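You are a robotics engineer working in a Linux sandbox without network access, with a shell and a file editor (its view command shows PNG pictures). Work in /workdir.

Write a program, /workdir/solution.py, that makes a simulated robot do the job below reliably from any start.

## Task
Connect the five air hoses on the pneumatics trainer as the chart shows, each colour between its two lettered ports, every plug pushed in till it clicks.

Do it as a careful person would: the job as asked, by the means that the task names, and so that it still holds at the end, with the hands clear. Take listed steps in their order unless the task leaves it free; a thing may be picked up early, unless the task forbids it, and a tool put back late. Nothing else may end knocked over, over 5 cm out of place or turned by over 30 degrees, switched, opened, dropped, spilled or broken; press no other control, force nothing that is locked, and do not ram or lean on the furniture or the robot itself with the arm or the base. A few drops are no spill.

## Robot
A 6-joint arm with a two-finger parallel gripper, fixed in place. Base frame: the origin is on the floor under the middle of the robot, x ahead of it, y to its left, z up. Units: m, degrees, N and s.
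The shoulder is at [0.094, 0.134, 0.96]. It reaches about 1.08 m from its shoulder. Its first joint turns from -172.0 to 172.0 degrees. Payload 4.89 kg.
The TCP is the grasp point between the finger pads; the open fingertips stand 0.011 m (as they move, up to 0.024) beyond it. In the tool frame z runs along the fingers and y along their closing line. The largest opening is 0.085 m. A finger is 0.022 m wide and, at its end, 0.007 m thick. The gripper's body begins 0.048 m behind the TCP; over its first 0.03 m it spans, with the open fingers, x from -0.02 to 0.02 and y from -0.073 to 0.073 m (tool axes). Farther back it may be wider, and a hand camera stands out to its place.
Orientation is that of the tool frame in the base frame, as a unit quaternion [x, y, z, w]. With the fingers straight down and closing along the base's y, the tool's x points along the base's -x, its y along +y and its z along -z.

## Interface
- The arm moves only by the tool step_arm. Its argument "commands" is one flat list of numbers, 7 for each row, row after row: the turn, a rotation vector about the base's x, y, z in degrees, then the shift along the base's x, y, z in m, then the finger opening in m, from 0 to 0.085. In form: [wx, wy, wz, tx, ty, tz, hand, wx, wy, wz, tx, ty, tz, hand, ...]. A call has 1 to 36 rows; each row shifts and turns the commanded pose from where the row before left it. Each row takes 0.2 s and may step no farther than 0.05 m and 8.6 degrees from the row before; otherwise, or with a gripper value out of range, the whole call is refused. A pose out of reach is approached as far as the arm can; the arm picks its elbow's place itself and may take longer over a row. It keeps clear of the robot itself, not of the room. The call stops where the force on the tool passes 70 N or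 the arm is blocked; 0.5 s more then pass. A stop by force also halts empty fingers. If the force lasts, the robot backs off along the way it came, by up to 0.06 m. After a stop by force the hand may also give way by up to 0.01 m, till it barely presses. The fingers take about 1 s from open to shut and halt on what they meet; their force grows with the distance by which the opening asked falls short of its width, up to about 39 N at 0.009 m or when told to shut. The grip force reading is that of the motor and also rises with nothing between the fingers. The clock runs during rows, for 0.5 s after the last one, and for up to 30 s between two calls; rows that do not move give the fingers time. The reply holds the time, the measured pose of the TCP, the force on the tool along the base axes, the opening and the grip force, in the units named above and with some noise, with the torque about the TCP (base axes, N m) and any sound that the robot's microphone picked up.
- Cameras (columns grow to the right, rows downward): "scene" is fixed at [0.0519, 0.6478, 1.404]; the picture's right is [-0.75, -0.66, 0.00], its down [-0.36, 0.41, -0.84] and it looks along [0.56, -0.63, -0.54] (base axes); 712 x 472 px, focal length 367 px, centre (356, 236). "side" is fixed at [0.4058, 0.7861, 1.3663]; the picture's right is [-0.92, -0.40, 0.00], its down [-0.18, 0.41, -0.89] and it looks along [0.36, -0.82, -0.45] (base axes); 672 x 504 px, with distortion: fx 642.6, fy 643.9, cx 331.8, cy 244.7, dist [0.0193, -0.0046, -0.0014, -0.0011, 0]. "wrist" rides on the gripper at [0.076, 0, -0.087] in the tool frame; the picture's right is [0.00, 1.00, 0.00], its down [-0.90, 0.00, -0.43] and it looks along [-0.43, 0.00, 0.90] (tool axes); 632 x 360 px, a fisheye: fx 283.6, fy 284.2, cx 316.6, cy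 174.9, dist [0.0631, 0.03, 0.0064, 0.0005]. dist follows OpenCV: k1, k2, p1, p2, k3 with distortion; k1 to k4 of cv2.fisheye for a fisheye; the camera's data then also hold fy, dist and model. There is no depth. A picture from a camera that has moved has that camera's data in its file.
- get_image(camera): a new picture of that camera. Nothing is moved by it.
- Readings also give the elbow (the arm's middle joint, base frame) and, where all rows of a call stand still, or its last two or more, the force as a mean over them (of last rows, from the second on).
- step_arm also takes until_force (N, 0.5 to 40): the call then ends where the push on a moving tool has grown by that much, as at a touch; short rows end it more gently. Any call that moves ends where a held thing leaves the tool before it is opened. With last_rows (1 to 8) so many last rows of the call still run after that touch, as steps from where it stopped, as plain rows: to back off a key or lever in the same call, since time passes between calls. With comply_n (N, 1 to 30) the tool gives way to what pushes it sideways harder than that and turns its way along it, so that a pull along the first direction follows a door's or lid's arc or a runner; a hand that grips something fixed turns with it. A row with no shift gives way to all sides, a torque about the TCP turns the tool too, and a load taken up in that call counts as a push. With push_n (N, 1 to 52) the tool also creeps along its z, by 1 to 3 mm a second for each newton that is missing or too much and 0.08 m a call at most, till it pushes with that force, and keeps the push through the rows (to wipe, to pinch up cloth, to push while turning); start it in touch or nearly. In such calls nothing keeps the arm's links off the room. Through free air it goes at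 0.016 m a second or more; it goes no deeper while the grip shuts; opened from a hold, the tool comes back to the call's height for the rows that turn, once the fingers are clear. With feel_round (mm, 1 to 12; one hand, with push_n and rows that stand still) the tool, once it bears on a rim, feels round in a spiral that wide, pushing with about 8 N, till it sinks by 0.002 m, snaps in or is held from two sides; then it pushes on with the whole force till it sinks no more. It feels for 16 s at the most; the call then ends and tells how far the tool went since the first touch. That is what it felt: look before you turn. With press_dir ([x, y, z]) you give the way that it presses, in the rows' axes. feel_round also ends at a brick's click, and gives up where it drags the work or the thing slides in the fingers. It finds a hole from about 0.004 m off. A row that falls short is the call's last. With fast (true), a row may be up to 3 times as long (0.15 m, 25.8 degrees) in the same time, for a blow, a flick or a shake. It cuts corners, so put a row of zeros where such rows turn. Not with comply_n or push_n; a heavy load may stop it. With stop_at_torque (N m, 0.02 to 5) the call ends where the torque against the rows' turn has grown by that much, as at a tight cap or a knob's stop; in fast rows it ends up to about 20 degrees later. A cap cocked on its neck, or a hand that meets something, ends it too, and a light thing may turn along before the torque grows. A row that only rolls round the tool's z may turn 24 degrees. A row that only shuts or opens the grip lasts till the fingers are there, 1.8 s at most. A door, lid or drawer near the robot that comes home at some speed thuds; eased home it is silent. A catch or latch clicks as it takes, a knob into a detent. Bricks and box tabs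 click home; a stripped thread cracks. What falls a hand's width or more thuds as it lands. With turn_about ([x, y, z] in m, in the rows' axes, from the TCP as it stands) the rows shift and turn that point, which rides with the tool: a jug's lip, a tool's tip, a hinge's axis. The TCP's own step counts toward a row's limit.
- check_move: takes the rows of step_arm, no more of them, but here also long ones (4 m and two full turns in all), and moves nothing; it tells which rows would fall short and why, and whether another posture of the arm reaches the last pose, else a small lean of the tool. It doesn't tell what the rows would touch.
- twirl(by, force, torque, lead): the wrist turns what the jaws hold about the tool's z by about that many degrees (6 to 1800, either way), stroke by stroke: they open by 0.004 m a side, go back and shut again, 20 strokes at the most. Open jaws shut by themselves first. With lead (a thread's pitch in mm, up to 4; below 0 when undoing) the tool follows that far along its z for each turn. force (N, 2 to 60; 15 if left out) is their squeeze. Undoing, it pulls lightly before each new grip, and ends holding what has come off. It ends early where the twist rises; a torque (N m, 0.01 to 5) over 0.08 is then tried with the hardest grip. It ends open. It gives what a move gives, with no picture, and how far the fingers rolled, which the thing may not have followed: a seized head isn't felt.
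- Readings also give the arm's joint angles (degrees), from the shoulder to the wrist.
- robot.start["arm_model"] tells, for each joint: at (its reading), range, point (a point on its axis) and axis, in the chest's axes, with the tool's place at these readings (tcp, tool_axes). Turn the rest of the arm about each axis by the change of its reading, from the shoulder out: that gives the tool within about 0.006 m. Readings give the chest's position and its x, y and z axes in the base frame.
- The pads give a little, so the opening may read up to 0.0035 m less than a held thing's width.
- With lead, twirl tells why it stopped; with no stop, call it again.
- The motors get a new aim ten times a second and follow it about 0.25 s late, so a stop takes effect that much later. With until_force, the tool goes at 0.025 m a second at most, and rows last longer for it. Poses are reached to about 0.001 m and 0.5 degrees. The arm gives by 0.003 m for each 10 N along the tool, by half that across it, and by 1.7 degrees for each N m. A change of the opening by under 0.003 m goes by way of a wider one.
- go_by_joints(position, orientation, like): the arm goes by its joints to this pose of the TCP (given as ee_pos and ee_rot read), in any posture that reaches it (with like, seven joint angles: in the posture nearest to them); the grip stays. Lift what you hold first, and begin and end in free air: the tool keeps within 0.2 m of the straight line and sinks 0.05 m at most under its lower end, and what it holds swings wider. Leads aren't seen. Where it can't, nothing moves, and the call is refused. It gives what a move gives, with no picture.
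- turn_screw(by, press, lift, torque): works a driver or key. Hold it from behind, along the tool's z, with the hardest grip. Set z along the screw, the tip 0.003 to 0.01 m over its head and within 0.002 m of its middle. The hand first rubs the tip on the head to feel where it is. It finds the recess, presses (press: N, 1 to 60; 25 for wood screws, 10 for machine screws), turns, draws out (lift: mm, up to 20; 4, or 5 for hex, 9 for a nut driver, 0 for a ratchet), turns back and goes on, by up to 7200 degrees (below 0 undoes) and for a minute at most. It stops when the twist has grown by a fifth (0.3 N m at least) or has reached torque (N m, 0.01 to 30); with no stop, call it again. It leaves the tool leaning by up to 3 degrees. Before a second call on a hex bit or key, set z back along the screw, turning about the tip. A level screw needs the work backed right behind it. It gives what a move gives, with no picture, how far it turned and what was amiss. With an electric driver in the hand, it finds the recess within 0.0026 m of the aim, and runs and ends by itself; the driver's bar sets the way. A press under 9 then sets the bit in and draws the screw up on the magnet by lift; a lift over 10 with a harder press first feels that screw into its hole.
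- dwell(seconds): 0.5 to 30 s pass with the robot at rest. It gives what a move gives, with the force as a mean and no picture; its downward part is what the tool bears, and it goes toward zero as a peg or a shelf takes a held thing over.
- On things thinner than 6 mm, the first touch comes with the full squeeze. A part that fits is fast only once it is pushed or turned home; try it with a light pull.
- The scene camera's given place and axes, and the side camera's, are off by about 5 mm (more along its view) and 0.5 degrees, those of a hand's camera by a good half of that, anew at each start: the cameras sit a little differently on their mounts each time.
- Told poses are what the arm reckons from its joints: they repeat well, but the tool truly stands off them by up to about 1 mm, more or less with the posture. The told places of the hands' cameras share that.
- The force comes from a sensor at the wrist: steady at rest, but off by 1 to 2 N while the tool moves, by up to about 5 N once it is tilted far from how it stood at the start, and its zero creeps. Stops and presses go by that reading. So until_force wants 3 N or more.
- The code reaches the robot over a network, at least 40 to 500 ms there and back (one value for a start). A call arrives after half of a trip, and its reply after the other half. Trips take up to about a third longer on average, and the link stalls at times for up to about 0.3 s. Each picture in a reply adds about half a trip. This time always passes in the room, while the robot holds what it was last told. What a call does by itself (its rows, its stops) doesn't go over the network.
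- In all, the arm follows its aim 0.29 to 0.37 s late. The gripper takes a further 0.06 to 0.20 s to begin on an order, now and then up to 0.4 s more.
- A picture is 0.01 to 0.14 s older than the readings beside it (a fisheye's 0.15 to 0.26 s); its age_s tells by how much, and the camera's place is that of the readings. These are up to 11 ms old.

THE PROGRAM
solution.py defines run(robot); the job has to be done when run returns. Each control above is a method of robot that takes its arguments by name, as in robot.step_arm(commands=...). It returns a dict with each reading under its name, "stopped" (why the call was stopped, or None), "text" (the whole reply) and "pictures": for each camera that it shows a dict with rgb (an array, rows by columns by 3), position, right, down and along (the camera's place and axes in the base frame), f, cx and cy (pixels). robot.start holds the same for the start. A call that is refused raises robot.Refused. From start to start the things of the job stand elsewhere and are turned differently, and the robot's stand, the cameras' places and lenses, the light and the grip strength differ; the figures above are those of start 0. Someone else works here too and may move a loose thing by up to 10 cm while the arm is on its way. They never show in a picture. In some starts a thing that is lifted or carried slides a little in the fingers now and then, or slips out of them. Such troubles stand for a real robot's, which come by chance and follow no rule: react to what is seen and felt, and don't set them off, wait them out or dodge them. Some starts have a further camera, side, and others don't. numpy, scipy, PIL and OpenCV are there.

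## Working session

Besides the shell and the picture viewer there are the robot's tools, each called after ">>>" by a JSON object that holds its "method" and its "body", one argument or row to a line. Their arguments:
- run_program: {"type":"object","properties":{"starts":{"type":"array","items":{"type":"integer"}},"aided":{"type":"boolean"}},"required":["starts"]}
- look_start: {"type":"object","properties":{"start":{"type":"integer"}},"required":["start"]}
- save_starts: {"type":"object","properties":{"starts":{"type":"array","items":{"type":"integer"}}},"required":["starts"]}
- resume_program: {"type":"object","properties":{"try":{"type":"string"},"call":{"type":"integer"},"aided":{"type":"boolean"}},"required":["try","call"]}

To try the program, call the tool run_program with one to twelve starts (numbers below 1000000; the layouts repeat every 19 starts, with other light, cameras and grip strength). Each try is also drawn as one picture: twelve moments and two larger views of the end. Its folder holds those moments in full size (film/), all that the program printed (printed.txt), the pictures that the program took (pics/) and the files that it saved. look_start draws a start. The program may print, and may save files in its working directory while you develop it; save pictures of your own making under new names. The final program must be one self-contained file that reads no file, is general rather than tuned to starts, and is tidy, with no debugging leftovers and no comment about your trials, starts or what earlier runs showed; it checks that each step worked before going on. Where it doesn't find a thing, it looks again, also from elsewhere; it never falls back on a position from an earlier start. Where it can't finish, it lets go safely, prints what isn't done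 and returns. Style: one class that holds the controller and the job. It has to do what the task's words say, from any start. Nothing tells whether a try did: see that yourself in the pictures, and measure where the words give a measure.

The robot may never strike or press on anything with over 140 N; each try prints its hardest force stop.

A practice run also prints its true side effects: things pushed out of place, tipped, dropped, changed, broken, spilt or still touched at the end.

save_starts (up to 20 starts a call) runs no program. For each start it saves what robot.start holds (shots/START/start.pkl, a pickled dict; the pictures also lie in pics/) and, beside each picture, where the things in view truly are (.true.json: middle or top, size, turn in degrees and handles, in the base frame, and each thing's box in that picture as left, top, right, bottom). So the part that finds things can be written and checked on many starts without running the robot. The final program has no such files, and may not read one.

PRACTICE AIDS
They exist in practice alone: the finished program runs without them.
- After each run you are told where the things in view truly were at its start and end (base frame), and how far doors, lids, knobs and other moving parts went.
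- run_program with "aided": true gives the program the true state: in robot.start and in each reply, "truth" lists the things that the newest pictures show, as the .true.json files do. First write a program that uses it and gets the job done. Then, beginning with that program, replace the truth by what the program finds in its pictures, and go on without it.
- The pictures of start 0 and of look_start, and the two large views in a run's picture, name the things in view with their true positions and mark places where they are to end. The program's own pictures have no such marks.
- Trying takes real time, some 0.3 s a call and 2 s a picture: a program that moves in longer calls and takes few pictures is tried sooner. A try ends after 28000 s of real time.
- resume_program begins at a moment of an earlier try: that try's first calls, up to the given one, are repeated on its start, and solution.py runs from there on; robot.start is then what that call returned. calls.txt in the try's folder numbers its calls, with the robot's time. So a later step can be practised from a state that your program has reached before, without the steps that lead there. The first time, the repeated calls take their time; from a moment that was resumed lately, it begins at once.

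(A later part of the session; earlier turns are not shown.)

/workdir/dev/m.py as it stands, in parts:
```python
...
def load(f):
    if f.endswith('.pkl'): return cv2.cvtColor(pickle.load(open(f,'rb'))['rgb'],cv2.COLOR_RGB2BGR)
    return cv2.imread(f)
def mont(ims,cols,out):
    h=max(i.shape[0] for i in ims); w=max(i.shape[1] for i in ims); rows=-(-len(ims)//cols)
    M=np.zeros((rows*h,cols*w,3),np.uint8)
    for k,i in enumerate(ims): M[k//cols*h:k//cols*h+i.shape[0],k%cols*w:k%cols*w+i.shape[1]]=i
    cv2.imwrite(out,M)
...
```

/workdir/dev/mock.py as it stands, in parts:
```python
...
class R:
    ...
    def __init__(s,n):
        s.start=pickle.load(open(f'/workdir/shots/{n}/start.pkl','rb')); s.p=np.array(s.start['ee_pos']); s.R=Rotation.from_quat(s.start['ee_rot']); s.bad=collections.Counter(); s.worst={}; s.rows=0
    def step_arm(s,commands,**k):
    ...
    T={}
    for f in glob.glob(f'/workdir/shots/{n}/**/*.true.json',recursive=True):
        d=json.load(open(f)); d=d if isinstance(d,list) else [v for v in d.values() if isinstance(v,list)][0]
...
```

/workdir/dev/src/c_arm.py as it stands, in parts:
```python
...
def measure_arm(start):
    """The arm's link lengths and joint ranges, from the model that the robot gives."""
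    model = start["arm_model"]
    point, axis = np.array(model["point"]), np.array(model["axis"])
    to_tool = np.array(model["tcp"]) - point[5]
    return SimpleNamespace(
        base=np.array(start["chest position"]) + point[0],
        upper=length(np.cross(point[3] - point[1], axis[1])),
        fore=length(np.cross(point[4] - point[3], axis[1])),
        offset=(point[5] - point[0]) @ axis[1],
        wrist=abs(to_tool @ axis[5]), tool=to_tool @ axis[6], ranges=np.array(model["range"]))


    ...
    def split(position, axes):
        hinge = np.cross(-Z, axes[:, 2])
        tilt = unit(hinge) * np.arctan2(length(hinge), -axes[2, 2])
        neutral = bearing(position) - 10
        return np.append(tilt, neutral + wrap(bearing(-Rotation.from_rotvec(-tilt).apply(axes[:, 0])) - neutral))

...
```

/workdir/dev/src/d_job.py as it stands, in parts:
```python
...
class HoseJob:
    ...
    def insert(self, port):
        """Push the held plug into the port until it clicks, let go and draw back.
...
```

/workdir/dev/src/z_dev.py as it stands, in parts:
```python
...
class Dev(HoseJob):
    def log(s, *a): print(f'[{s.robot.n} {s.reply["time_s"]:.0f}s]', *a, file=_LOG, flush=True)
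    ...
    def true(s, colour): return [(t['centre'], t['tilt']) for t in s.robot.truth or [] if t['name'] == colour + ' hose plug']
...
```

View /workdir/runs/015_start19/film.png

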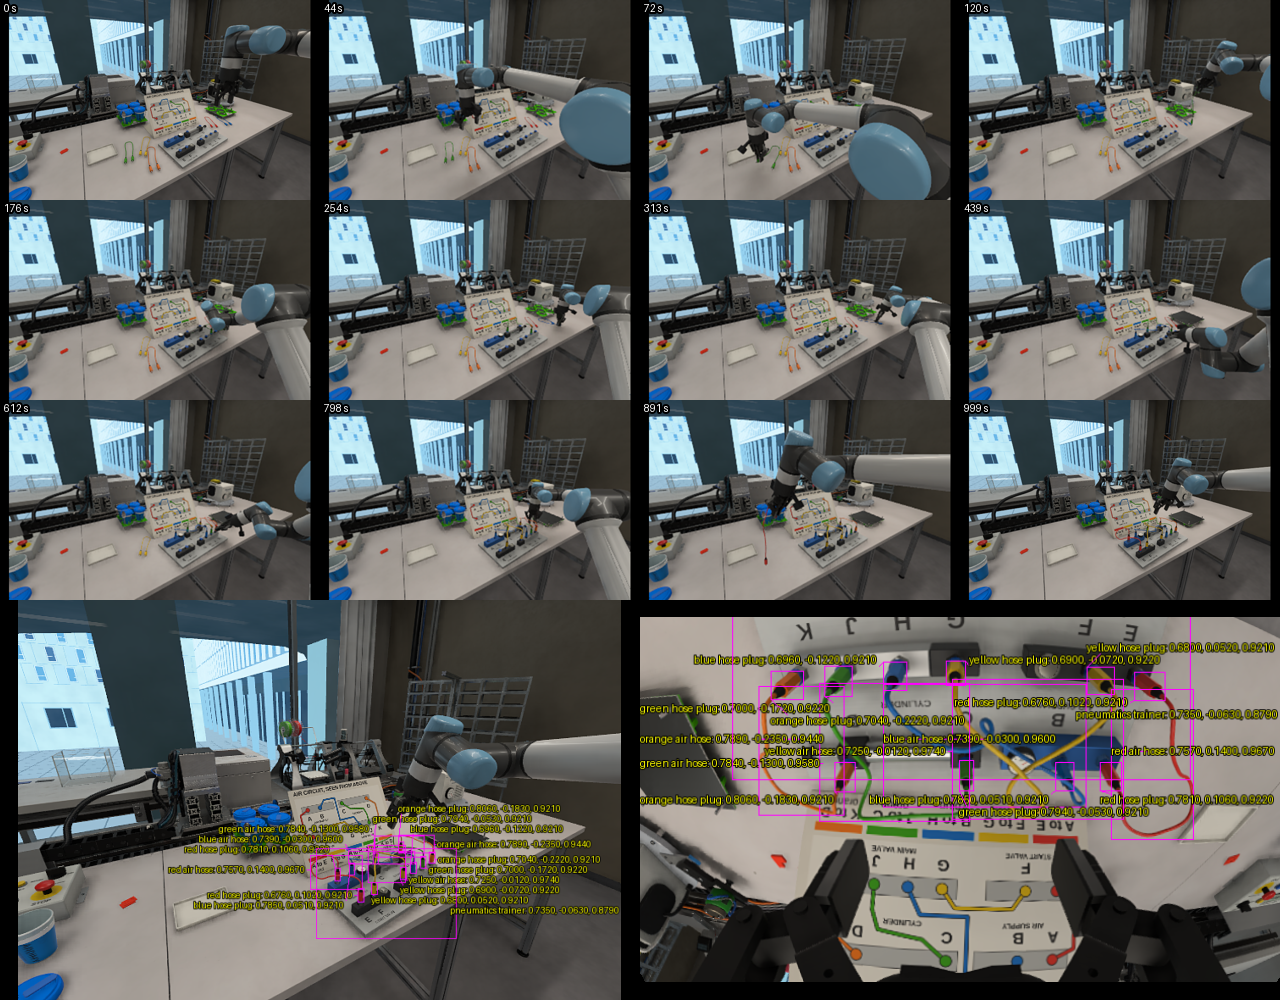

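```bash
cd /workdir && awk '/advance blue/{f=1} /inserted H/{exit} f' runs/015_start19/log.txt | cut -c1-190; ls runs/015_start19/c1[0-9]* runs/015_start19/c2[0-2]* | xargs -n1 basename | tr '\n' ' '; cat dev/m.py
```

```text
[104 226s] === advance blue JC real 244
[108 233s] plug [ 0.7731 -0.4494  0.8575] [-0.9518  0.3066  0.    ] 1.07 local [ 0.004 -0.387  0.006] ([0.773, -0.449, 0.856], 90)
[108 233s] plug [ 0.7614 -0.4878  0.8575] [-0.9288  0.3705 -0.    ] 1.07 local [-0.011 -0.424  0.006] ([0.761, -0.487, 0.856], 90)
[108 233s] pick [ 0.7731 -0.4494  0.8575] [0.     1.     0.     0.003  0.0055] lead 0.0 0.03 pinch 0.0
[115 247s] held [0.0026 0.     0.0183] 0.0147 21.9
[115 247s] rest [-0.075  -0.43    0.0065] [-0.6715 -0.741   0.    ]
[120 259s] === advance blue JC real 281
[126 267s] plug [ 0.7197 -0.4937  0.8575] [-0.9868 -0.1617  0.    ] 1.04 local [-0.053 -0.427  0.006] ([0.719, -0.493, 0.856], 90)
[126 267s] plug [ 0.7531 -0.5352  0.8575] [-0.9998  0.0209  0.    ] 1.03 local [-0.024 -0.471  0.006] ([0.752, -0.535, 0.856], 90)
[126 267s] pick [ 0.7197 -0.4937  0.8575] [0.     1.     0.     0.003  0.0055] lead 0.0 0.03 pinch 0.0
[133 282s] held [ 0.0022 -0.      0.0182] 0.0147 21.8
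[133 282s] rest [-0.075  -0.51    0.0065] [-0.3972 -0.9177  0.    ]
[138 293s] === advance blue JC real 316
[144 302s] plug [ 0.7244 -0.5637  0.8575] [-0.7975 -0.6033  0.    ] 1.08 local [-0.055 -0.497  0.006] ([0.725, -0.564, 0.856], 90)
[144 302s] plug [ 0.7612 -0.5726  0.8575] [-0.9517 -0.3071  0.    ] 1.07 local [-0.019 -0.509  0.006] ([0.761, -0.572, 0.856], 90)
[144 302s] pick [ 0.7612 -0.5726  0.8575] [-15.       1.       0.       0.003    0.0055] lead 0.0 0.03 pinch 0.0
[151 317s] held [0.0034 0.     0.0204] 0.0147 21.3
[151 317s] rest [-0.075  -0.45    0.0065] [-0.5631 -0.8264  0.    ]
[156 328s] === advance blue JC real 350
[162 336s] plug [ 0.7313 -0.5505  0.8575] [-0.7512 -0.6601  0.    ] 1.08 local [-0.047 -0.484  0.006] ([0.732, -0.551, 0.856], 90)
[162 336s] plug [ 0.7092 -0.5142  0.8582] [-0.9549 -0.2844 -0.0851] 1.06 local [-0.065 -0.446  0.007] ([0.71, -0.514, 0.858], 85)
[162 336s] pick [ 0.7313 -0.5505  0.8575] [30.      1.      0.      0.0055  0.0055] lead 0.0 0.03 pinch 0.0
[169 352s] held [-0.0005 -0.      0.0237] 0.0147 22.3
[169 352s] tail B [-0.0425  0.2875  0.0065]
[179 384s] true-held [-1.2 -0.2 -0.4] 5
[179 384s] marks [-0.5 -1.8 -1.8]
[182 392s] touch 0.0034 pushed [ 0.0001  0.0003 -0.0105] [-0.4, -1.8, 14.6]
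[185 396s] pull 3.1 0.0102
[189 409s] inserted B
[190 409s] === advance blue JCB real 435
[194 414s] plug [0.6674 0.1852 0.8587] [-0.8723  0.47   -0.1352] 1.08 local [-0.046  0.254  0.008] ([0.668, 0.185, 0.858], 82)
[194 414s] pick [0.6674 0.1852 0.8587] [30.      1.      0.      0.0055  0.0055] lead 0.0 0.03 pinch 0.0
[200 426s] held [-0.0012  0.      0.0226] 0.0147 22.6
[206 440s] true-held [0.3 0.2 0. ] 1
[206 440s] marks [-0.4 -1.3 -1.2]
[209 448s] touch 0.0033 pushed [-0.0001  0.0004 -0.0111] [-0.9, -2.1, 16.6]
[212 451s] pull 6.4 0.0107
c104si.pkl c106wr.pkl c108wr.pkl c110wr.pkl c122wr.pkl c124wr.pkl c126wr.pkl c128wr.pkl c140wr.pkl c142wr.pkl c144wr.pkl c146wr.pkl c158wr.pkl c160wr.pkl c162wr.pkl c164wr.pkl c172wr.pkl c176wr.pkl c179wr.pkl c190si.pkl c192wr.pkl c194wr.pkl c196wr.pkl c203wr.pkl c206wr.pkl c217si.pkl c219wr.pkl c221wr.pkl c223wr.pkl import sys,cv2,pickle,numpy as np
def load(f):
    if f.endswith('.pkl'): return cv2.cvtColor(pickle.load(open(f,'rb'))['rgb'],cv2.COLOR_RGB2BGR)
    return cv2.imread(f)
def mont(ims,cols,out):
    h=max(i.shape[0] for i in ims); w=max(i.shape[1] for i in ims); rows=-(-len(ims)//cols)
    M=np.zeros((rows*h,cols*w,3),np.uint8)
    for k,i in enumerate(ims): M[k//cols*h:k//cols*h+i.shape[0],k%cols*w:k%cols*w+i.shape[1]]=i
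    cv2.imwrite(out,M)
if __name__=='__main__':
    cols=int(sys.argv[1]); sc=float(sys.argv[2]); fs=sys.argv[3:]; crop=None
    if ',' in fs[0]: crop=list(map(int,fs[0].split(','))); fs=fs[1:]
    ims=[]
    for f in fs:
        i=load(f)
        if crop: i=i[crop[1]:crop[3],crop[0]:crop[2]]
        i=cv2.resize(i,None,fx=sc,fy=sc,interpolation=cv2.INTER_CUBIC if sc>1 else cv2.INTER_AREA)
        cv2.putText(i,f.split('/')[-1][:-4],(3,13),0,0.45,(0,255,255),1); ims.append(i)
    mont(ims,cols,'/workdir/v/m.png')
```

```bash
cd /workdir/runs/015_start19 && python3 ../../dev/m.py 2 1 c106wr.pkl c142wr.pkl c158wr.pkl c160wr.pkl c164wr.pkl c172wr.pkl
```

```text
(no output)
```

View /workdir/v/m.png

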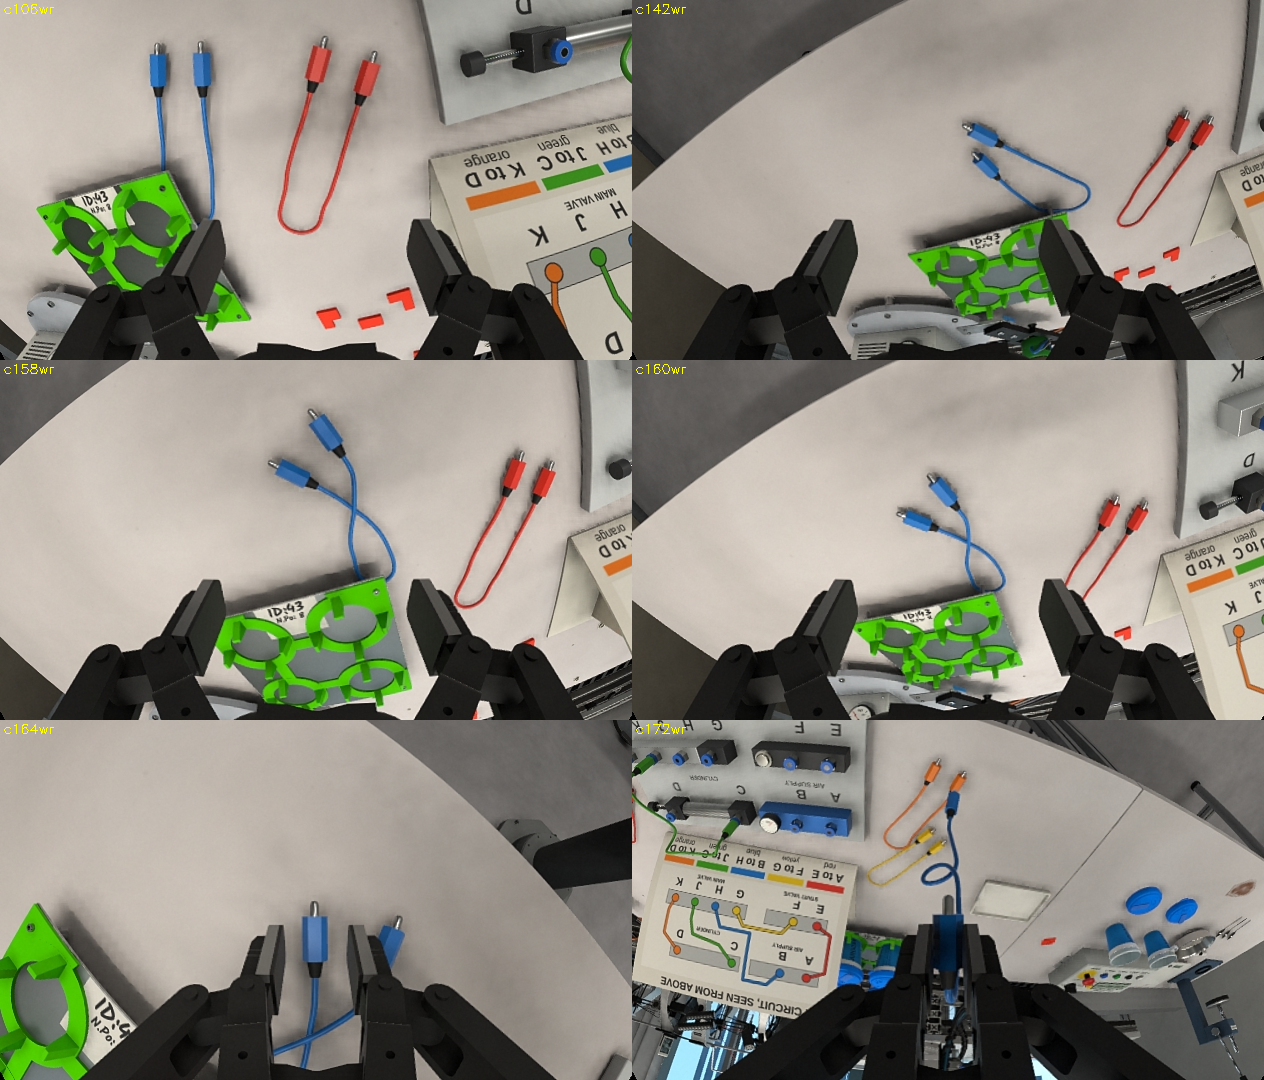

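```bash
cd /workdir && ls runs/015_start19/c0[0-3]* | xargs -n1 basename | tr '\n' ' '; ls shots/0/pics; python3 - <<'E'
import cv2,numpy as np,pickle,glob,sys
sys.path.insert(0,'dev'); from m import mont
ims=[]
for n in range(20):
    s=pickle.load(open(f'shots/{n}/start.pkl','rb')); P=s['pictures'].get('side') or s['pictures']['scene']
    import json
    T={}
    for f in glob.glob(f'shots/{n}/**/*.true.json',recursive=True):
        d=json.load(open(f)); d=d if isinstance(d,list) else [v for v in d.values() if isinstance(v,list)][0]
        for t in d: T[t['name']]=t
    c=np.array(T['blue air hose']['centre']) if 'blue air hose' in T else np.array([.8,-.4,.85])
    best=None
    for k,P in s['pictures'].items():
        if k=='wrist': continue
        d=c-P['position']; z=d@P['along']; u=P['cx']+P['f']*(d@P['right'])/z; v=P['cy']+P['f']*(d@P['down'])/z; sc=P['f']/z
        if 20<u<P['rgb'].shape[1]-20 and 20<v<P['rgb'].shape[0]-20 and (best is None or sc>best[0]): best=(sc,u,v,P)
    if best is None: continue
    sc,u,v,P=best; k=256/(0.5*sc)
    im=cv2.warpAffine(P['rgb'][...,::-1].copy(),np.array([[k,0,128-k*u],[0,k,100-k*v]]),(256,200),flags=cv2.INTER_CUBIC); cv2.putText(im,str(n),(3,15),0,.5,(0,255,255),1); ims.append(im)
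mont(ims,5,'v/m.png')
E
```

```text
c003wr.pkl c005wr.pkl c007wr.pkl c009wr.pkl c011wr.pkl c013wr.pkl c015wr.pkl c017wr.pkl c019wr.pkl c021wr.pkl c023wr.pkl c025wr.pkl c027wr.pkl c029wr.pkl c031wr.pkl c033wr.pkl 000_scene.json
000_scene.png
000_scene.true.json
000_side.json
000_side.png
000_side.true.json
000_wrist.json
000_wrist.png
000_wrist.true.json
```

View /workdir/v/m.png

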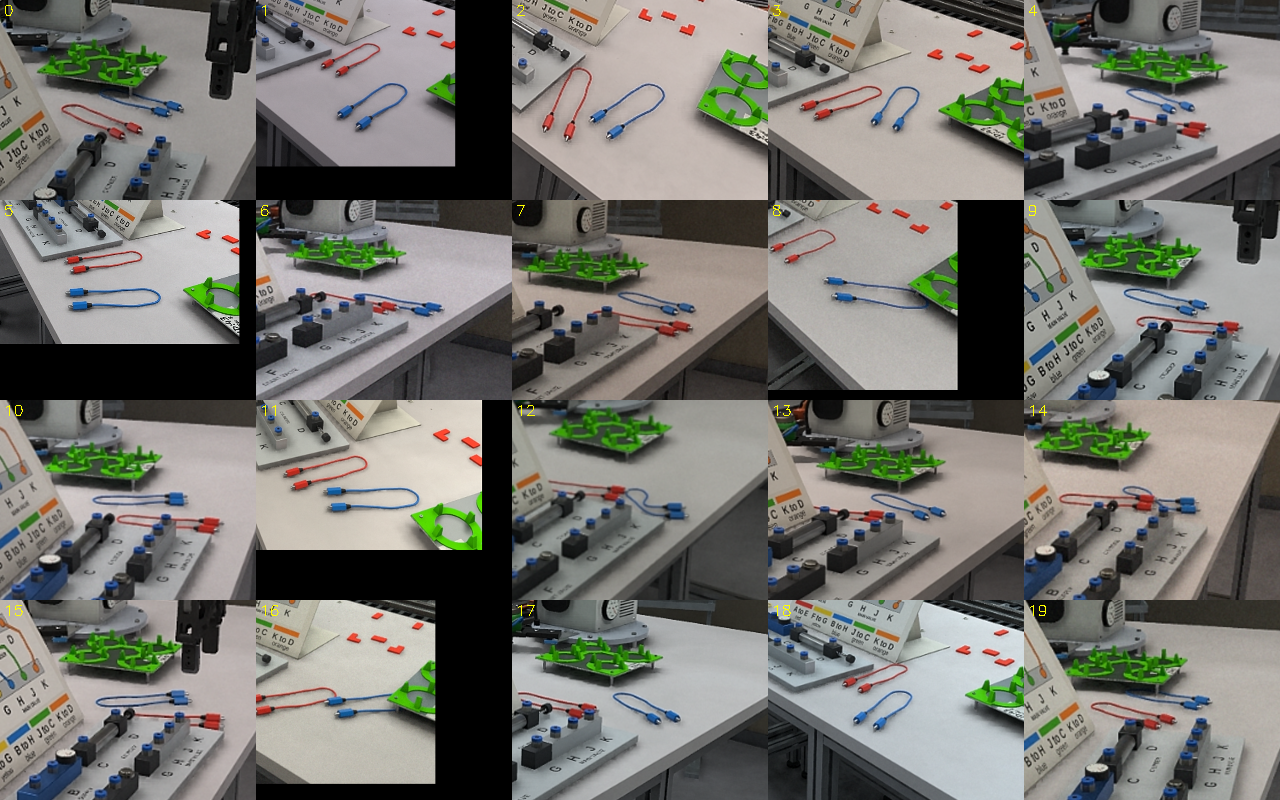

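```bash
cd /workdir && python3 - <<'E'
import cv2,numpy as np,pickle,glob,sys,json
sys.path.insert(0,'dev'); from m import mont
ims=[]
for n in (0,19,8,16):
    s=pickle.load(open(f'shots/{n}/start.pkl','rb'))
    T={}
    for f in glob.glob(f'shots/{n}/**/*.true.json',recursive=True):
        d=json.load(open(f)); d=d if isinstance(d,list) else [v for v in d.values() if isinstance(v,list)][0]
        for t in d: T[t['name']]=t
    c=np.array(T['blue air hose']['centre'])+(0.04,0,0); print(n,c,list(T))
    for k,P in s['pictures'].items():
        if k=='wrist': continue
        d=c-P['position']; z=d@P['along']; u=P['cx']+P['f']*(d@P['right'])/z; v=P['cy']+P['f']*(d@P['down'])/z; sc=P['f']/z
        k=320/(0.28*sc)
        im=cv2.warpAffine(P['rgb'][...,::-1].copy(),np.array([[k,0,160-k*u],[0,k,120-k*v]]),(320,240),flags=cv2.INTER_CUBIC); cv2.putText(im,str(n),(3,15),0,.5,(0,255,255),1); ims.append(im)
mont(ims,4,'v/m.png')
E
ls -d runs/*start16 runs/*start0 runs/*start8 2>/dev/null;  awk '/advance blue/{f=1} /inserted B/{exit} f' runs/015_start27/log.txt | cut -c1-190
```

```text
0 [ 0.897 -0.5    0.853] ['red air hose', 'red hose plug', 'yellow air hose', 'yellow hose plug', 'blue air hose', 'blue hose plug', 'green air hose', 'green hose plug', 'orange air hose', 'orange hose plug', 'pneumatics trainer']
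19 [ 0.897 -0.501  0.853] ['red air hose', 'red hose plug', 'yellow air hose', 'yellow hose plug', 'blue air hose', 'blue hose plug', 'green air hose', 'green hose plug', 'orange air hose', 'orange hose plug', 'pneumatics trainer']
8 [ 0.953 -0.497  0.853] ['red air hose', 'red hose plug', 'yellow air hose', 'yellow hose plug', 'blue air hose', 'blue hose plug', 'green air hose', 'green hose plug', 'orange air hose', 'orange hose plug', 'pneumatics trainer']
16 [ 0.911 -0.542  0.853] ['red air hose', 'red hose plug', 'yellow air hose', 'yellow hose plug', 'blue air hose', 'blue hose plug', 'green air hose', 'green hose plug', 'orange air hose', 'orange hose plug', 'pneumatics trainer']
runs/005_start16
[121 310s] === advance blue JC real 357
[125 319s] plug [ 0.8236 -0.4587  0.8569] [-0.8265  0.5629  0.    ] 1.08 local [-0.047 -0.397  0.006] ([0.822, -0.459, 0.856], 90)
[125 319s] plug [ 0.8461 -0.4256  0.8569] [-0.8271  0.562   0.    ] 1.08 local [-0.023 -0.365  0.006] ([0.845, -0.426, 0.856], 90)
[125 319s] pick [ 0.8236 -0.4587  0.8569] [0.     1.     0.     0.003  0.0055] lead 0.0 0.03 pinch 0.0
[132 335s] held [ 0.0038 -0.      0.0188] 0.0148 37.2
[132 335s] rest [-0.075  -0.27    0.0065] [0.414  0.9103 0.    ]
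[137 350s] === advance blue JC real 398
[143 363s] plug [ 0.7882 -0.3361  0.8569] [ 0.3349  0.9422 -0.    ] 1.09 local [-0.076 -0.273  0.006] ([0.788, -0.336, 0.856], 90)
[143 363s] pick [ 0.7882 -0.3361  0.8569] [45.      1.      0.      0.0055  0.0055] lead 0.0 0.03 pinch 0.0
[150 383s] held [-0.0039  0.      0.0237] 0.0148 37.3
[150 383s] tail B [0.0244 0.3119 0.0065]
[160 418s] true-held [ 0.6 -0.4  0.2] 0
[160 418s] marks [-0.5 -0.5 -0.5]
[163 426s] touch 0.0036 pushed [-0.0005  0.0001 -0.0105] [-2.2, 1.6, 18.1]
[166 431s] pull 2.8 0.0105
```

View /workdir/v/m.png

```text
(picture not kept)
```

```bash
cd /workdir; grep -vE "marks|true-held|pull|touch|seat| held " runs/015_start21/log.txt | awk '/advance orange/{exit} {print}' | sed -E 's/ +/ /g; s/\(\[.*//; s/lead 0.0//' | cut -c1-130
```

```text
[27 43s] survey [ 0.701 -0.0592 0.8503 -3.7383] [-0.0013 -0.004 -0.0018 0.0003 0.0009 -0.001 ] {'red': ['E', 'A'], 'yellow': ['F',
[27 43s] === advance green real 48
[43 71s] plug [0.5915 0.344 0.8568] [-0.9808 0.1952 0. ] 1.1 local [-0.136 0.395 0.006] 
[43 71s] plug [0.5839 0.3047 0.8568] [-0.981 0.1938 -0. ] 1.08 local [-0.141 0.356 0.006] 
[43 71s] pick [0.5915 0.344 0.8568] [45. 1. 0. 0.0055 0.0055]  0.03 pinch 0.0
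[50 85s] tail J [-0.0629 -0.3092 0.0065]
[71 138s] inserted J
[72 138s] === advance green J real 164
[76 145s] plug [ 0.6134 -0.3691 0.8588] [-0.534 -0.8329 -0.1453] 1.06 local [-0.067 -0.315 0.009] 
[78 150s] pick [ 0.6406 -0.3267 0.8659] [0. 1. 0. 0. 0.0055] 51000000000000004 0.02 pinch 0.0
[83 167s] rest [ 0.075 -0.29 0.0065] [ 0.9999 -0.0134 0. ]
[89 185s] === advance green J real 216
[93 195s] plug [ 0.7402 -0.3432 0.8599] [ 0.7518 -0.6585 -0.0346] 1.08 local [ 0.058 -0.281 0.01 ] 
[93 195s] pick [ 0.7402 -0.3432 0.8599] [ 0. -1. 0. 0.003 0.0055]  0.03 pinch 0.02
[99 207s] rest [-0.045 -0.33 0.0065] [-0.3212 -0.947 0. ]
[104 220s] === advance green J real 255
[108 226s] plug [ 0.6343 -0.367 0.8568] [-0.5395 -0.842 -0. ] 1.08 local [-0.046 -0.311 0.006] 
[108 226s] pick [ 0.6343 -0.367 0.8568] [-15. 1. 0. -0.008 0.0055]  0.021 pinch 0.0
[115 240s] rest [-0.045 -0.33 0.0065] [-0.3212 -0.947 0. ]
[120 250s] === advance green J real 286
[124 256s] plug [ 0.6388 -0.3648 0.8568] [-0.5113 -0.8594 -0. ] 1.08 local [-0.042 -0.309 0.006] 
[126 259s] pick [ 0.6764 -0.3128 0.8541] [0. 1. 0. 0. 0.0038] 65 0.01 pinch 0.0
[131 276s] rest [ 0.075 -0.29 0.0065] [ 0.9999 -0.0134 0. ]
[137 295s] === advance green J real 351
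[138 295s] > ['heard: pop'] [-0.9, -0.3, -0.4]
[141 303s] plug [ 0.7307 -0.3732 0.8568] [ 0.9199 -0.3922 -0. ] 1.07 local [ 0.05 -0.311 0.006] 
[141 303s] pick [ 0.7307 -0.3732 0.8568] [45. 1. 0. 0.0055 0.0055]  0.03 pinch 0.12
[164 364s] inserted C
[171 371s] inspect [0. 0.0002 0.0005 0.0428] 12
[171 371s] === advance green C real 487
[193 416s] plug [ 0.6978 -0.0547 0.8777] [ 0.9436 0.224 -0.2439] 1.03 local [-0.003 0.004 0.027] 
[193 416s] pick [ 0.6978 -0.0547 0.8777] [45. 1. 0. 0.0055 0.0055]  0.03 pinch 0.0
[213 488s] inserted J
[214 488s] === advance blue CJ real 692
[220 496s] plug [ 0.6823 -0.1343 0.8815] [ 0.8424 0.1615 -0.5141] 0.8 local [-0.014 -0.076 0.031] 
[220 496s] plug [ 0.6296 -0.1302 0.8927] [ 0.0535 -0.2795 -0.9586] 0.79 local [-0.067 -0.075 0.042] 
[220 496s] pick [ 0.6823 -0.1343 0.8815] [ 0. -1. 0. -0.008 0.0055]  0.03 pinch 0.0
[226 511s] rest [ 0.045 -0.31 0.0065] [ 0.769 -0.6392 0. ]
[232 545s] === advance blue CJ real 778
[236 550s] plug [ 0.6952 -0.3217 0.8622] [ 0.6141 -0.6013 -0.5111] 1.06 local [ 0.011 -0.262 0.012] 
[236 550s] pick [ 0.6952 -0.3217 0.8622] [ 0. -1. 0. 0.003 0.0055]  0.03 pinch 0.02
[242 561s] rest [ 0.075 -0.31 0.0065] [ 0.7336 -0.6796 0. ]
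[247 571s] === advance blue CJ real 811
[251 576s] plug [ 0.7159 -0.3194 0.8623] [ 0.7742 -0.4985 -0.3901] 0.99 local [ 0.032 -0.259 0.012] 
[251 576s] pick [ 0.7159 -0.3194 0.8623] [ 0. -1. 0. 0.003 0.0055]  0.03 pinch 0.0
[257 588s] rest [ 0.06 -0.31 0.0065] [ 0.7286 -0.685 0. ]
[262 598s] === advance blue CJ real 841
[266 603s] plug [ 0.7047 -0.3202 0.8618] [ 0.739 -0.5167 -0.4322] 1.03 local [ 0.021 -0.26 0.012] 
[266 603s] pick [ 0.7047 -0.3202 0.8618] [ 0. -1. 0. 0.003 0.0055]  0.03 pinch 0.0
[272 614s] rest [ 0.06 -0.31 0.0065] [ 0.7416 -0.6708 0. ]
[277 624s] === advance blue CJ real 876
[281 629s] plug [ 0.707 -0.3231 0.8614] [ 0.7469 -0.5404 -0.3874] 1.05 local [ 0.023 -0.263 0.011] 
[281 629s] pick [ 0.707 -0.3231 0.8614] [ 0. -1. 0. 0.003 0.0055]  0.03 pinch 0.01
[287 640s] rest [ 0.075 -0.31 0.0065] [ 0.7705 -0.6374 0. ]
[292 650s] === advance blue CJ real 904
[298 659s] plug [ 0.7124 -0.3186 0.8621] [ 0.7967 -0.4847 -0.361 ] 0.91 local [ 0.028 -0.258 0.012] 
[298 659s] pick [ 0.7124 -0.3186 0.8621] [15. -1. 0. 0.003 0.0055]  0.03 pinch 0.0
[304 671s] rest [ 0.06 -0.31 0.0065] [ 0.7482 -0.6635 0. ]
[309 681s] === advance blue CJ real 940
[313 686s] plug [ 0.7039 -0.3232 0.8615] [ 0.8038 -0.479 -0.3529] 1.03 local [ 0.02 -0.263 0.011] 
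[313 686s] pick [ 0.7039 -0.3232 0.8615] [ 0. -1. 0. 0.003 0.0055]  0.03 pinch 0.0
[319 696s] rest [ 0.075 -0.31 0.0065] [ 0.8113 -0.5846 0. ]
[324 706s] === advance blue CJ real 970
[328 711s] plug [ 0.7153 -0.3222 0.8621] [ 0.8864 -0.4233 -0.1873] 0.96 local [ 0.031 -0.262 0.012] 
[328 711s] pick [ 0.7153 -0.3222 0.8621] [ 0. -1. 0. 0.003 0.0055]  0.03 pinch 0.0
[334 723s] rest [ 0.075 -0.31 0.0065] [ 0.8258 -0.564 0. ]
```

```bash
cd /workdir/runs/015_start21 && ls c0[5-9]* c1[0-9]* c2[0-3]* | tr '\n' ' ' | sed 's/.pkl//g'; python3 ../../dev/m.py 3 0.67 c074wr.pkl c078wr.pkl c091wr.pkl c106wr.pkl c122wr.pkl c141wr.pkl c167wr.pkl c171wr.pkl c193wr.pkl c220wr.pkl c234wr.pkl c251wr.pkl
```

```text
c053wr c057wr c060wr c072si c074wr c076wr c078wr c091wr c093wr c095wr c106wr c108wr c110wr c122wr c124wr c126wr c139wr c141wr c143wr c152wr c155wr c165si c167wr c169wr c171wr c173wr c175wr c177wr c179wr c181wr c183wr c185wr c187wr c189wr c191wr c193wr c195wr c202wr c205wr c214si c216wr c218wr c220wr c222wr c234wr c236wr c238wr 
```

View /workdir/v/m.png

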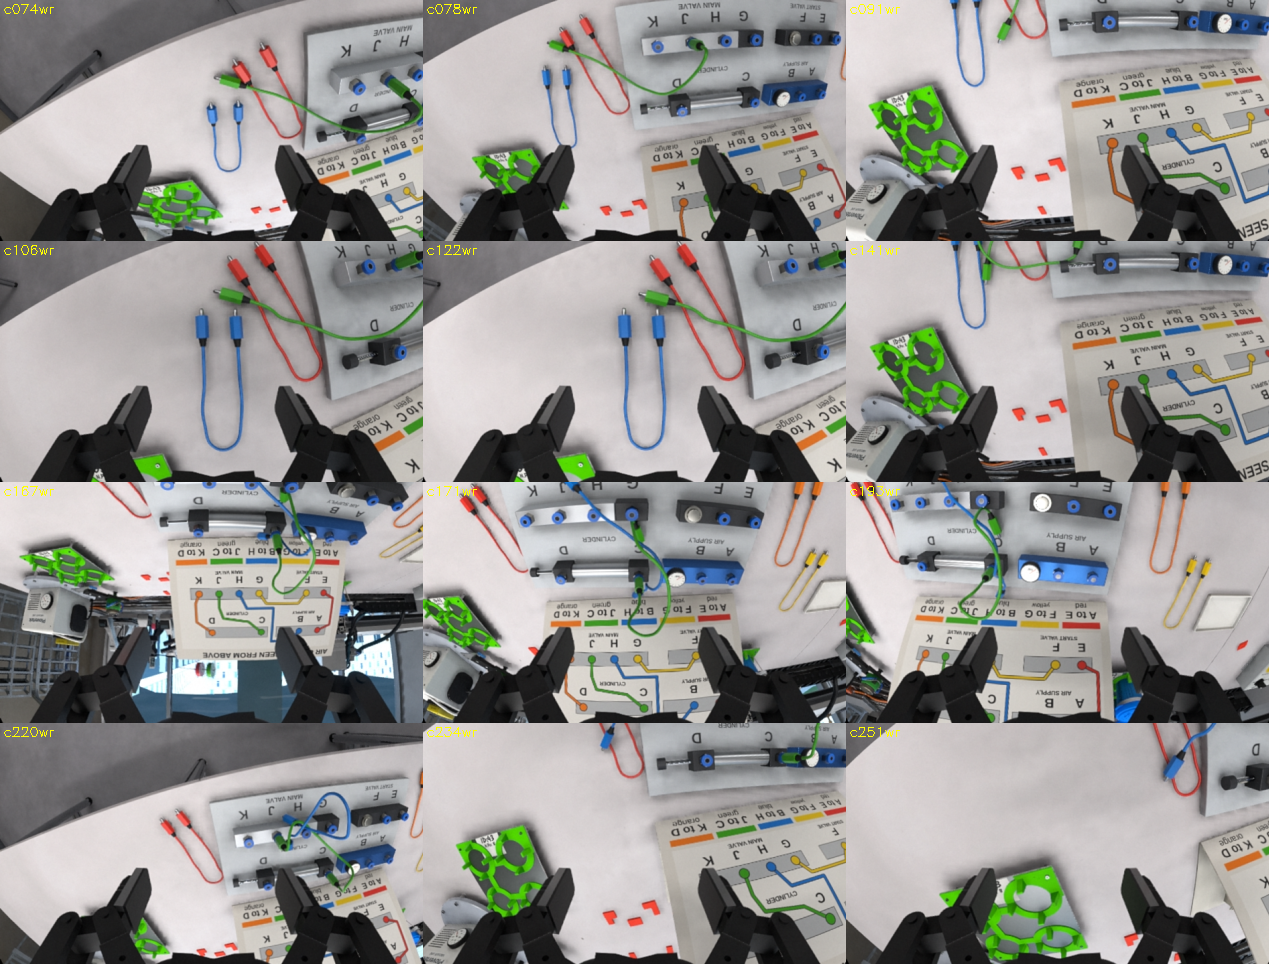

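```bash
cd /workdir && cat > dev/short.sh <<'E'
#!/bin/bash
# short.sh RUN FROMCALL TOCALL
grep -vE "marks|true-held|pull|touch|seat| held |advance" /workdir/runs/$1/log.txt | awk -v a=$2 -v b=$3 '{n=substr($1,2)+0} n>=a && n<=b' | sed -E 's/ +/ /g; s/\(\[.*//; s/^\[([0-9]+) [0-9]+s\]/\1/; s/(plug|pick) \[[^]]*\]/\1/; s/([0-9]\.[0-9]{3})[0-9]+/\1/g' | cut -c1-130
E
chmod +x dev/short.sh; dev/short.sh 015_start34 40 190; dev/short.sh 015_start34 355 372; dev/short.sh 015_start34 415 470
python3 - <<'E'
import re,glob,numpy as np
np.set_printoptions(precision=0,suppress=True,linewidth=200)
P={"A":(0.06,0.165),"B":(0.06,0.11),"D":(0.06,-0.125),"F":(-0.045,0.12),"J":(-0.045,-0.105)}
R={k:[] for k in P}
v=lambda s:np.array(s.split(),float)
for f in sorted(glob.glob('/workdir/runs/01[45]*/log.txt')):
    t=None
    for l in open(f):
        if 'survey' in l: yaw=v(re.findall(r'\[([^]]*)\]',l)[1])[3]
        m=re.search(r'tail (.) \[(.*)\]',l)
        if m: t=(m[1],v(m[2]))
        if 'FAIL' in l: t=None
        if t and '] plug [' in l:
            b=re.findall(r'\[([^]]*)\]',l); ax=v(b[2]); loc=v(b[3]); d=t[1][:2]-P[t[0]]; d/=np.linalg.norm(d); e=loc[:2]-t[1][:2]
            a=(np.degrees(np.arctan2(ax[1],ax[0])-np.arctan2(d[1],d[0]))-yaw+180)%360-180
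            R[t[0]].append((1000*e@d,1000*(d[0]*e[1]-d[1]*e[0]),a)); t=None
for k in R: print(k); print(np.array(R[k]).T)
E
```

```text
43 plug [-0.995 -0.090 0. ] 1.08 local [-0.109 0.381 0.006] 
43 plug [-0.995 -0.095 0. ] 1.08 local [-0.114 0.421 0.006] 
43 pick [45. 1. 0. 0.005 0.005] lead 0.0 0.03 pinch 0.0
50 tail J [-0.027 -0.309 0.006]
68 inserted J
73 plug [-0.243 -0.962 -0.119] 1.07 local [-0.038 -0.298 0.009] 
73 pick [-15. 1. 0. -0.008 0.005] lead 0.0 0.025 pinch 0.0
79 rest [-0.03 -0.33 0.006] [-0.228 -0.973 0. ]
88 plug [-0.234 -0.972 -0. ] 1.09 local [-0.027 -0.297 0.006] 
88 pick [ 0. 1. 0. -0.008 0.005] lead 0.0 0.03 pinch 0.0
95 rest [-0.03 -0.33 0.006] [ 0.031 -0.999 0. ]
104 plug [-0.224 -0.974 -0. ] 1.08 local [-0.03 -0.298 0.006] 
104 pick [ 0. 1. 0. -0.008 0.005] lead 0.0 0.025 pinch 0.0
111 rest [-0.03 -0.33 0.006] [-0.228 -0.973 0. ]
120 plug [-0.219 -0.975 -0. ] 1.09 local [-0.026 -0.297 0.006] 
120 pick [ 0. 1. 0. -0.008 0.005] lead 0.0 0.025 pinch 0.0
127 rest [-0.03 -0.33 0.006] [ 0.031 -0.999 0. ]
136 plug [-0.217 -0.973 -0.071] 1.09 local [-0.031 -0.298 0.008] 
136 pick [ 0. 1. 0. -0.008 0.005] lead 0.0 0.025 pinch 0.0
142 rest [-0.03 -0.33 0.006] [ 0.031 -0.999 0. ]
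151 plug [-0.216 -0.973 -0.068] 1.08 local [-0.031 -0.299 0.009] 
151 pick [ 0. 1. 0. -0.008 0.005] lead 0.0 0.03 pinch 0.0
157 rest [-0.03 -0.33 0.006] [ 0.031 -0.999 0. ]
166 plug [-0.215 -0.974 -0.068] 1.08 local [-0.031 -0.299 0.009] 
166 pick [ 0. 1. 0. -0.008 0.005] lead 0.0 0.03 pinch 0.0
172 rest [-0.03 -0.33 0.006] [-0.228 -0.973 0. ]
181 plug [-0.897 -0.441 0. ] 1.08 local [ 0.038 -0.379 0.006] 
181 plug [-0.899 -0.437 -0. ] 1.07 local [ 0.019 -0.344 0.006] 
181 pick [45. 1. 0. 0.005 0.005] lead 0.0 0.03 pinch 0.0
188 tail B [0.077 0.314 0.006]
359 plug [-0.973 -0.228 0. ] 1.09 local [-0.065 -0.284 0.006] 
359 plug [-0.980 -0.198 -0. ] 1.08 local [-0.074 -0.246 0.006] 
359 pick [45. 1. 0. 0.005 0.005] lead 0.0 0.03 pinch 0.0
366 tail A [0.006 0.363 0.006]
367 > ['heard: thud'] [-1.2, 0.6, 0.2]
429 plug [-0.686 -0.716 -0.129] 1.05 local [-0.086 -0.252 0.008] 
429 pick [0. 1. 0. 0.003 0.005] lead 0.0 0.03 pinch 0.0
435 rest [-0.075 -0.31 0.006] [-0.179 -0.983 0. ]
444 plug [-0.376 -0.926 -0. ] 1.08 local [-0.074 -0.296 0.006] 
444 pick [0. 1. 0. 0.003 0.005] lead 0.0 0.03 pinch 0.0
451 rest [-0.03 -0.33 0.006] [ 0.031 -0.999 0. ]
460 plug [-0.217 -0.976 0.001] 1.09 local [-0.031 -0.308 0.009] 
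460 pick [45. 1. 0. 0.005 0.005] lead 0.0 0.03 pinch 0.0
A
[[-42. -33. -45. -49. -53. -35. -40. -40. -51. -48. -51. -40. -46. -47. -69. -40.]
 [-16. -15. -17.  11.  -6. -13. -12. -15.  -2.  10.   2. -13. -13. -18.   1. -16.]
 [ 19.  21.  22.   6.  22.  21.  23.  21.  13.   3.  18.  20.  20.  26.  19.  22.]]
B
[[-51. -10. -62.  10. -27. -49.  -5. -15. -15.  14. -43.  17.  15. -36.  10.]
 [ -2.  16.  -5.  -3.  20.  -7.  -0. -40.   1.   5.  -2.  -6. -11.  12.   7.]
 [ 18.  28.  20.  15.  27.  18.  11.   9.  22.  19.  20.   3.   2.  43.  25.]]
D
[[-19.  -3.  14. -44. -47. -37.  -4. -19. -19. -38.  -5.  -8. -21. -54.  -4. -36.]
 [ -5.  22.  -7.  18.  18.  17.   8.   3.   6.  14.   7.   2.   6.  31.  15.  -3.]
 [ -6. -21.  10. -20. -18. -20.  -2.  -4. -16. -24.  -3. -11. -10. -17. -19.  -7.]]
F
[[-55. -57. -14. -64. -13. -15. -50. -62. -16. -18. -66. -18. -11. -12. -10. -15.]
 [ 12.  -2.  18.  18. -17. -14.  -5.   8.  -5. -17.  -5.   8.   7.  -2.  11.  14.]
 [ 22.  15.  28.  12.  13.  15.  -3.  18.  19.  14.  14.  21.  22.  22.  24.  27.]]
J
[[ 10.  -7.  -8. -51.   8.   6.   3. -19.  -2. -26. -17.  -8.  12. -48.  32. -12.]
 [ -3.   9. -10. -12.  -5.  -4.  24. -24.  24.  12.  23.  14.   1.  -8.   3. -10.]
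 [-14. -14. -21. -22. -18. -24. -11.  13.  21.  -1. -39.  -4. -16. -22. -17. -17.]]
```

```bash
cd /workdir/runs/015_start34 && python3 ../../dev/m.py 3 0.67 c071wr.pkl c073wr.pkl c106wr.pkl c357wr.pkl c361wr.pkl c369wr.pkl; grep -E "^ *(9[0-9]|10[01])[ :]" calls.txt | cut -c1-150
```

```text
90 189.0 s get_image
91 191.7 s step_arm
92 194.5 s step_arm
93 195.5 s step_arm
94 197.2 s step_arm
95 199.0 s step_arm
96 201.7 s step_arm
97 203.9 s step_arm
98 206.4 s step_arm
99 208.0 s step_arm
100 208.9 s step_arm
101 213.1 s step_arm
```

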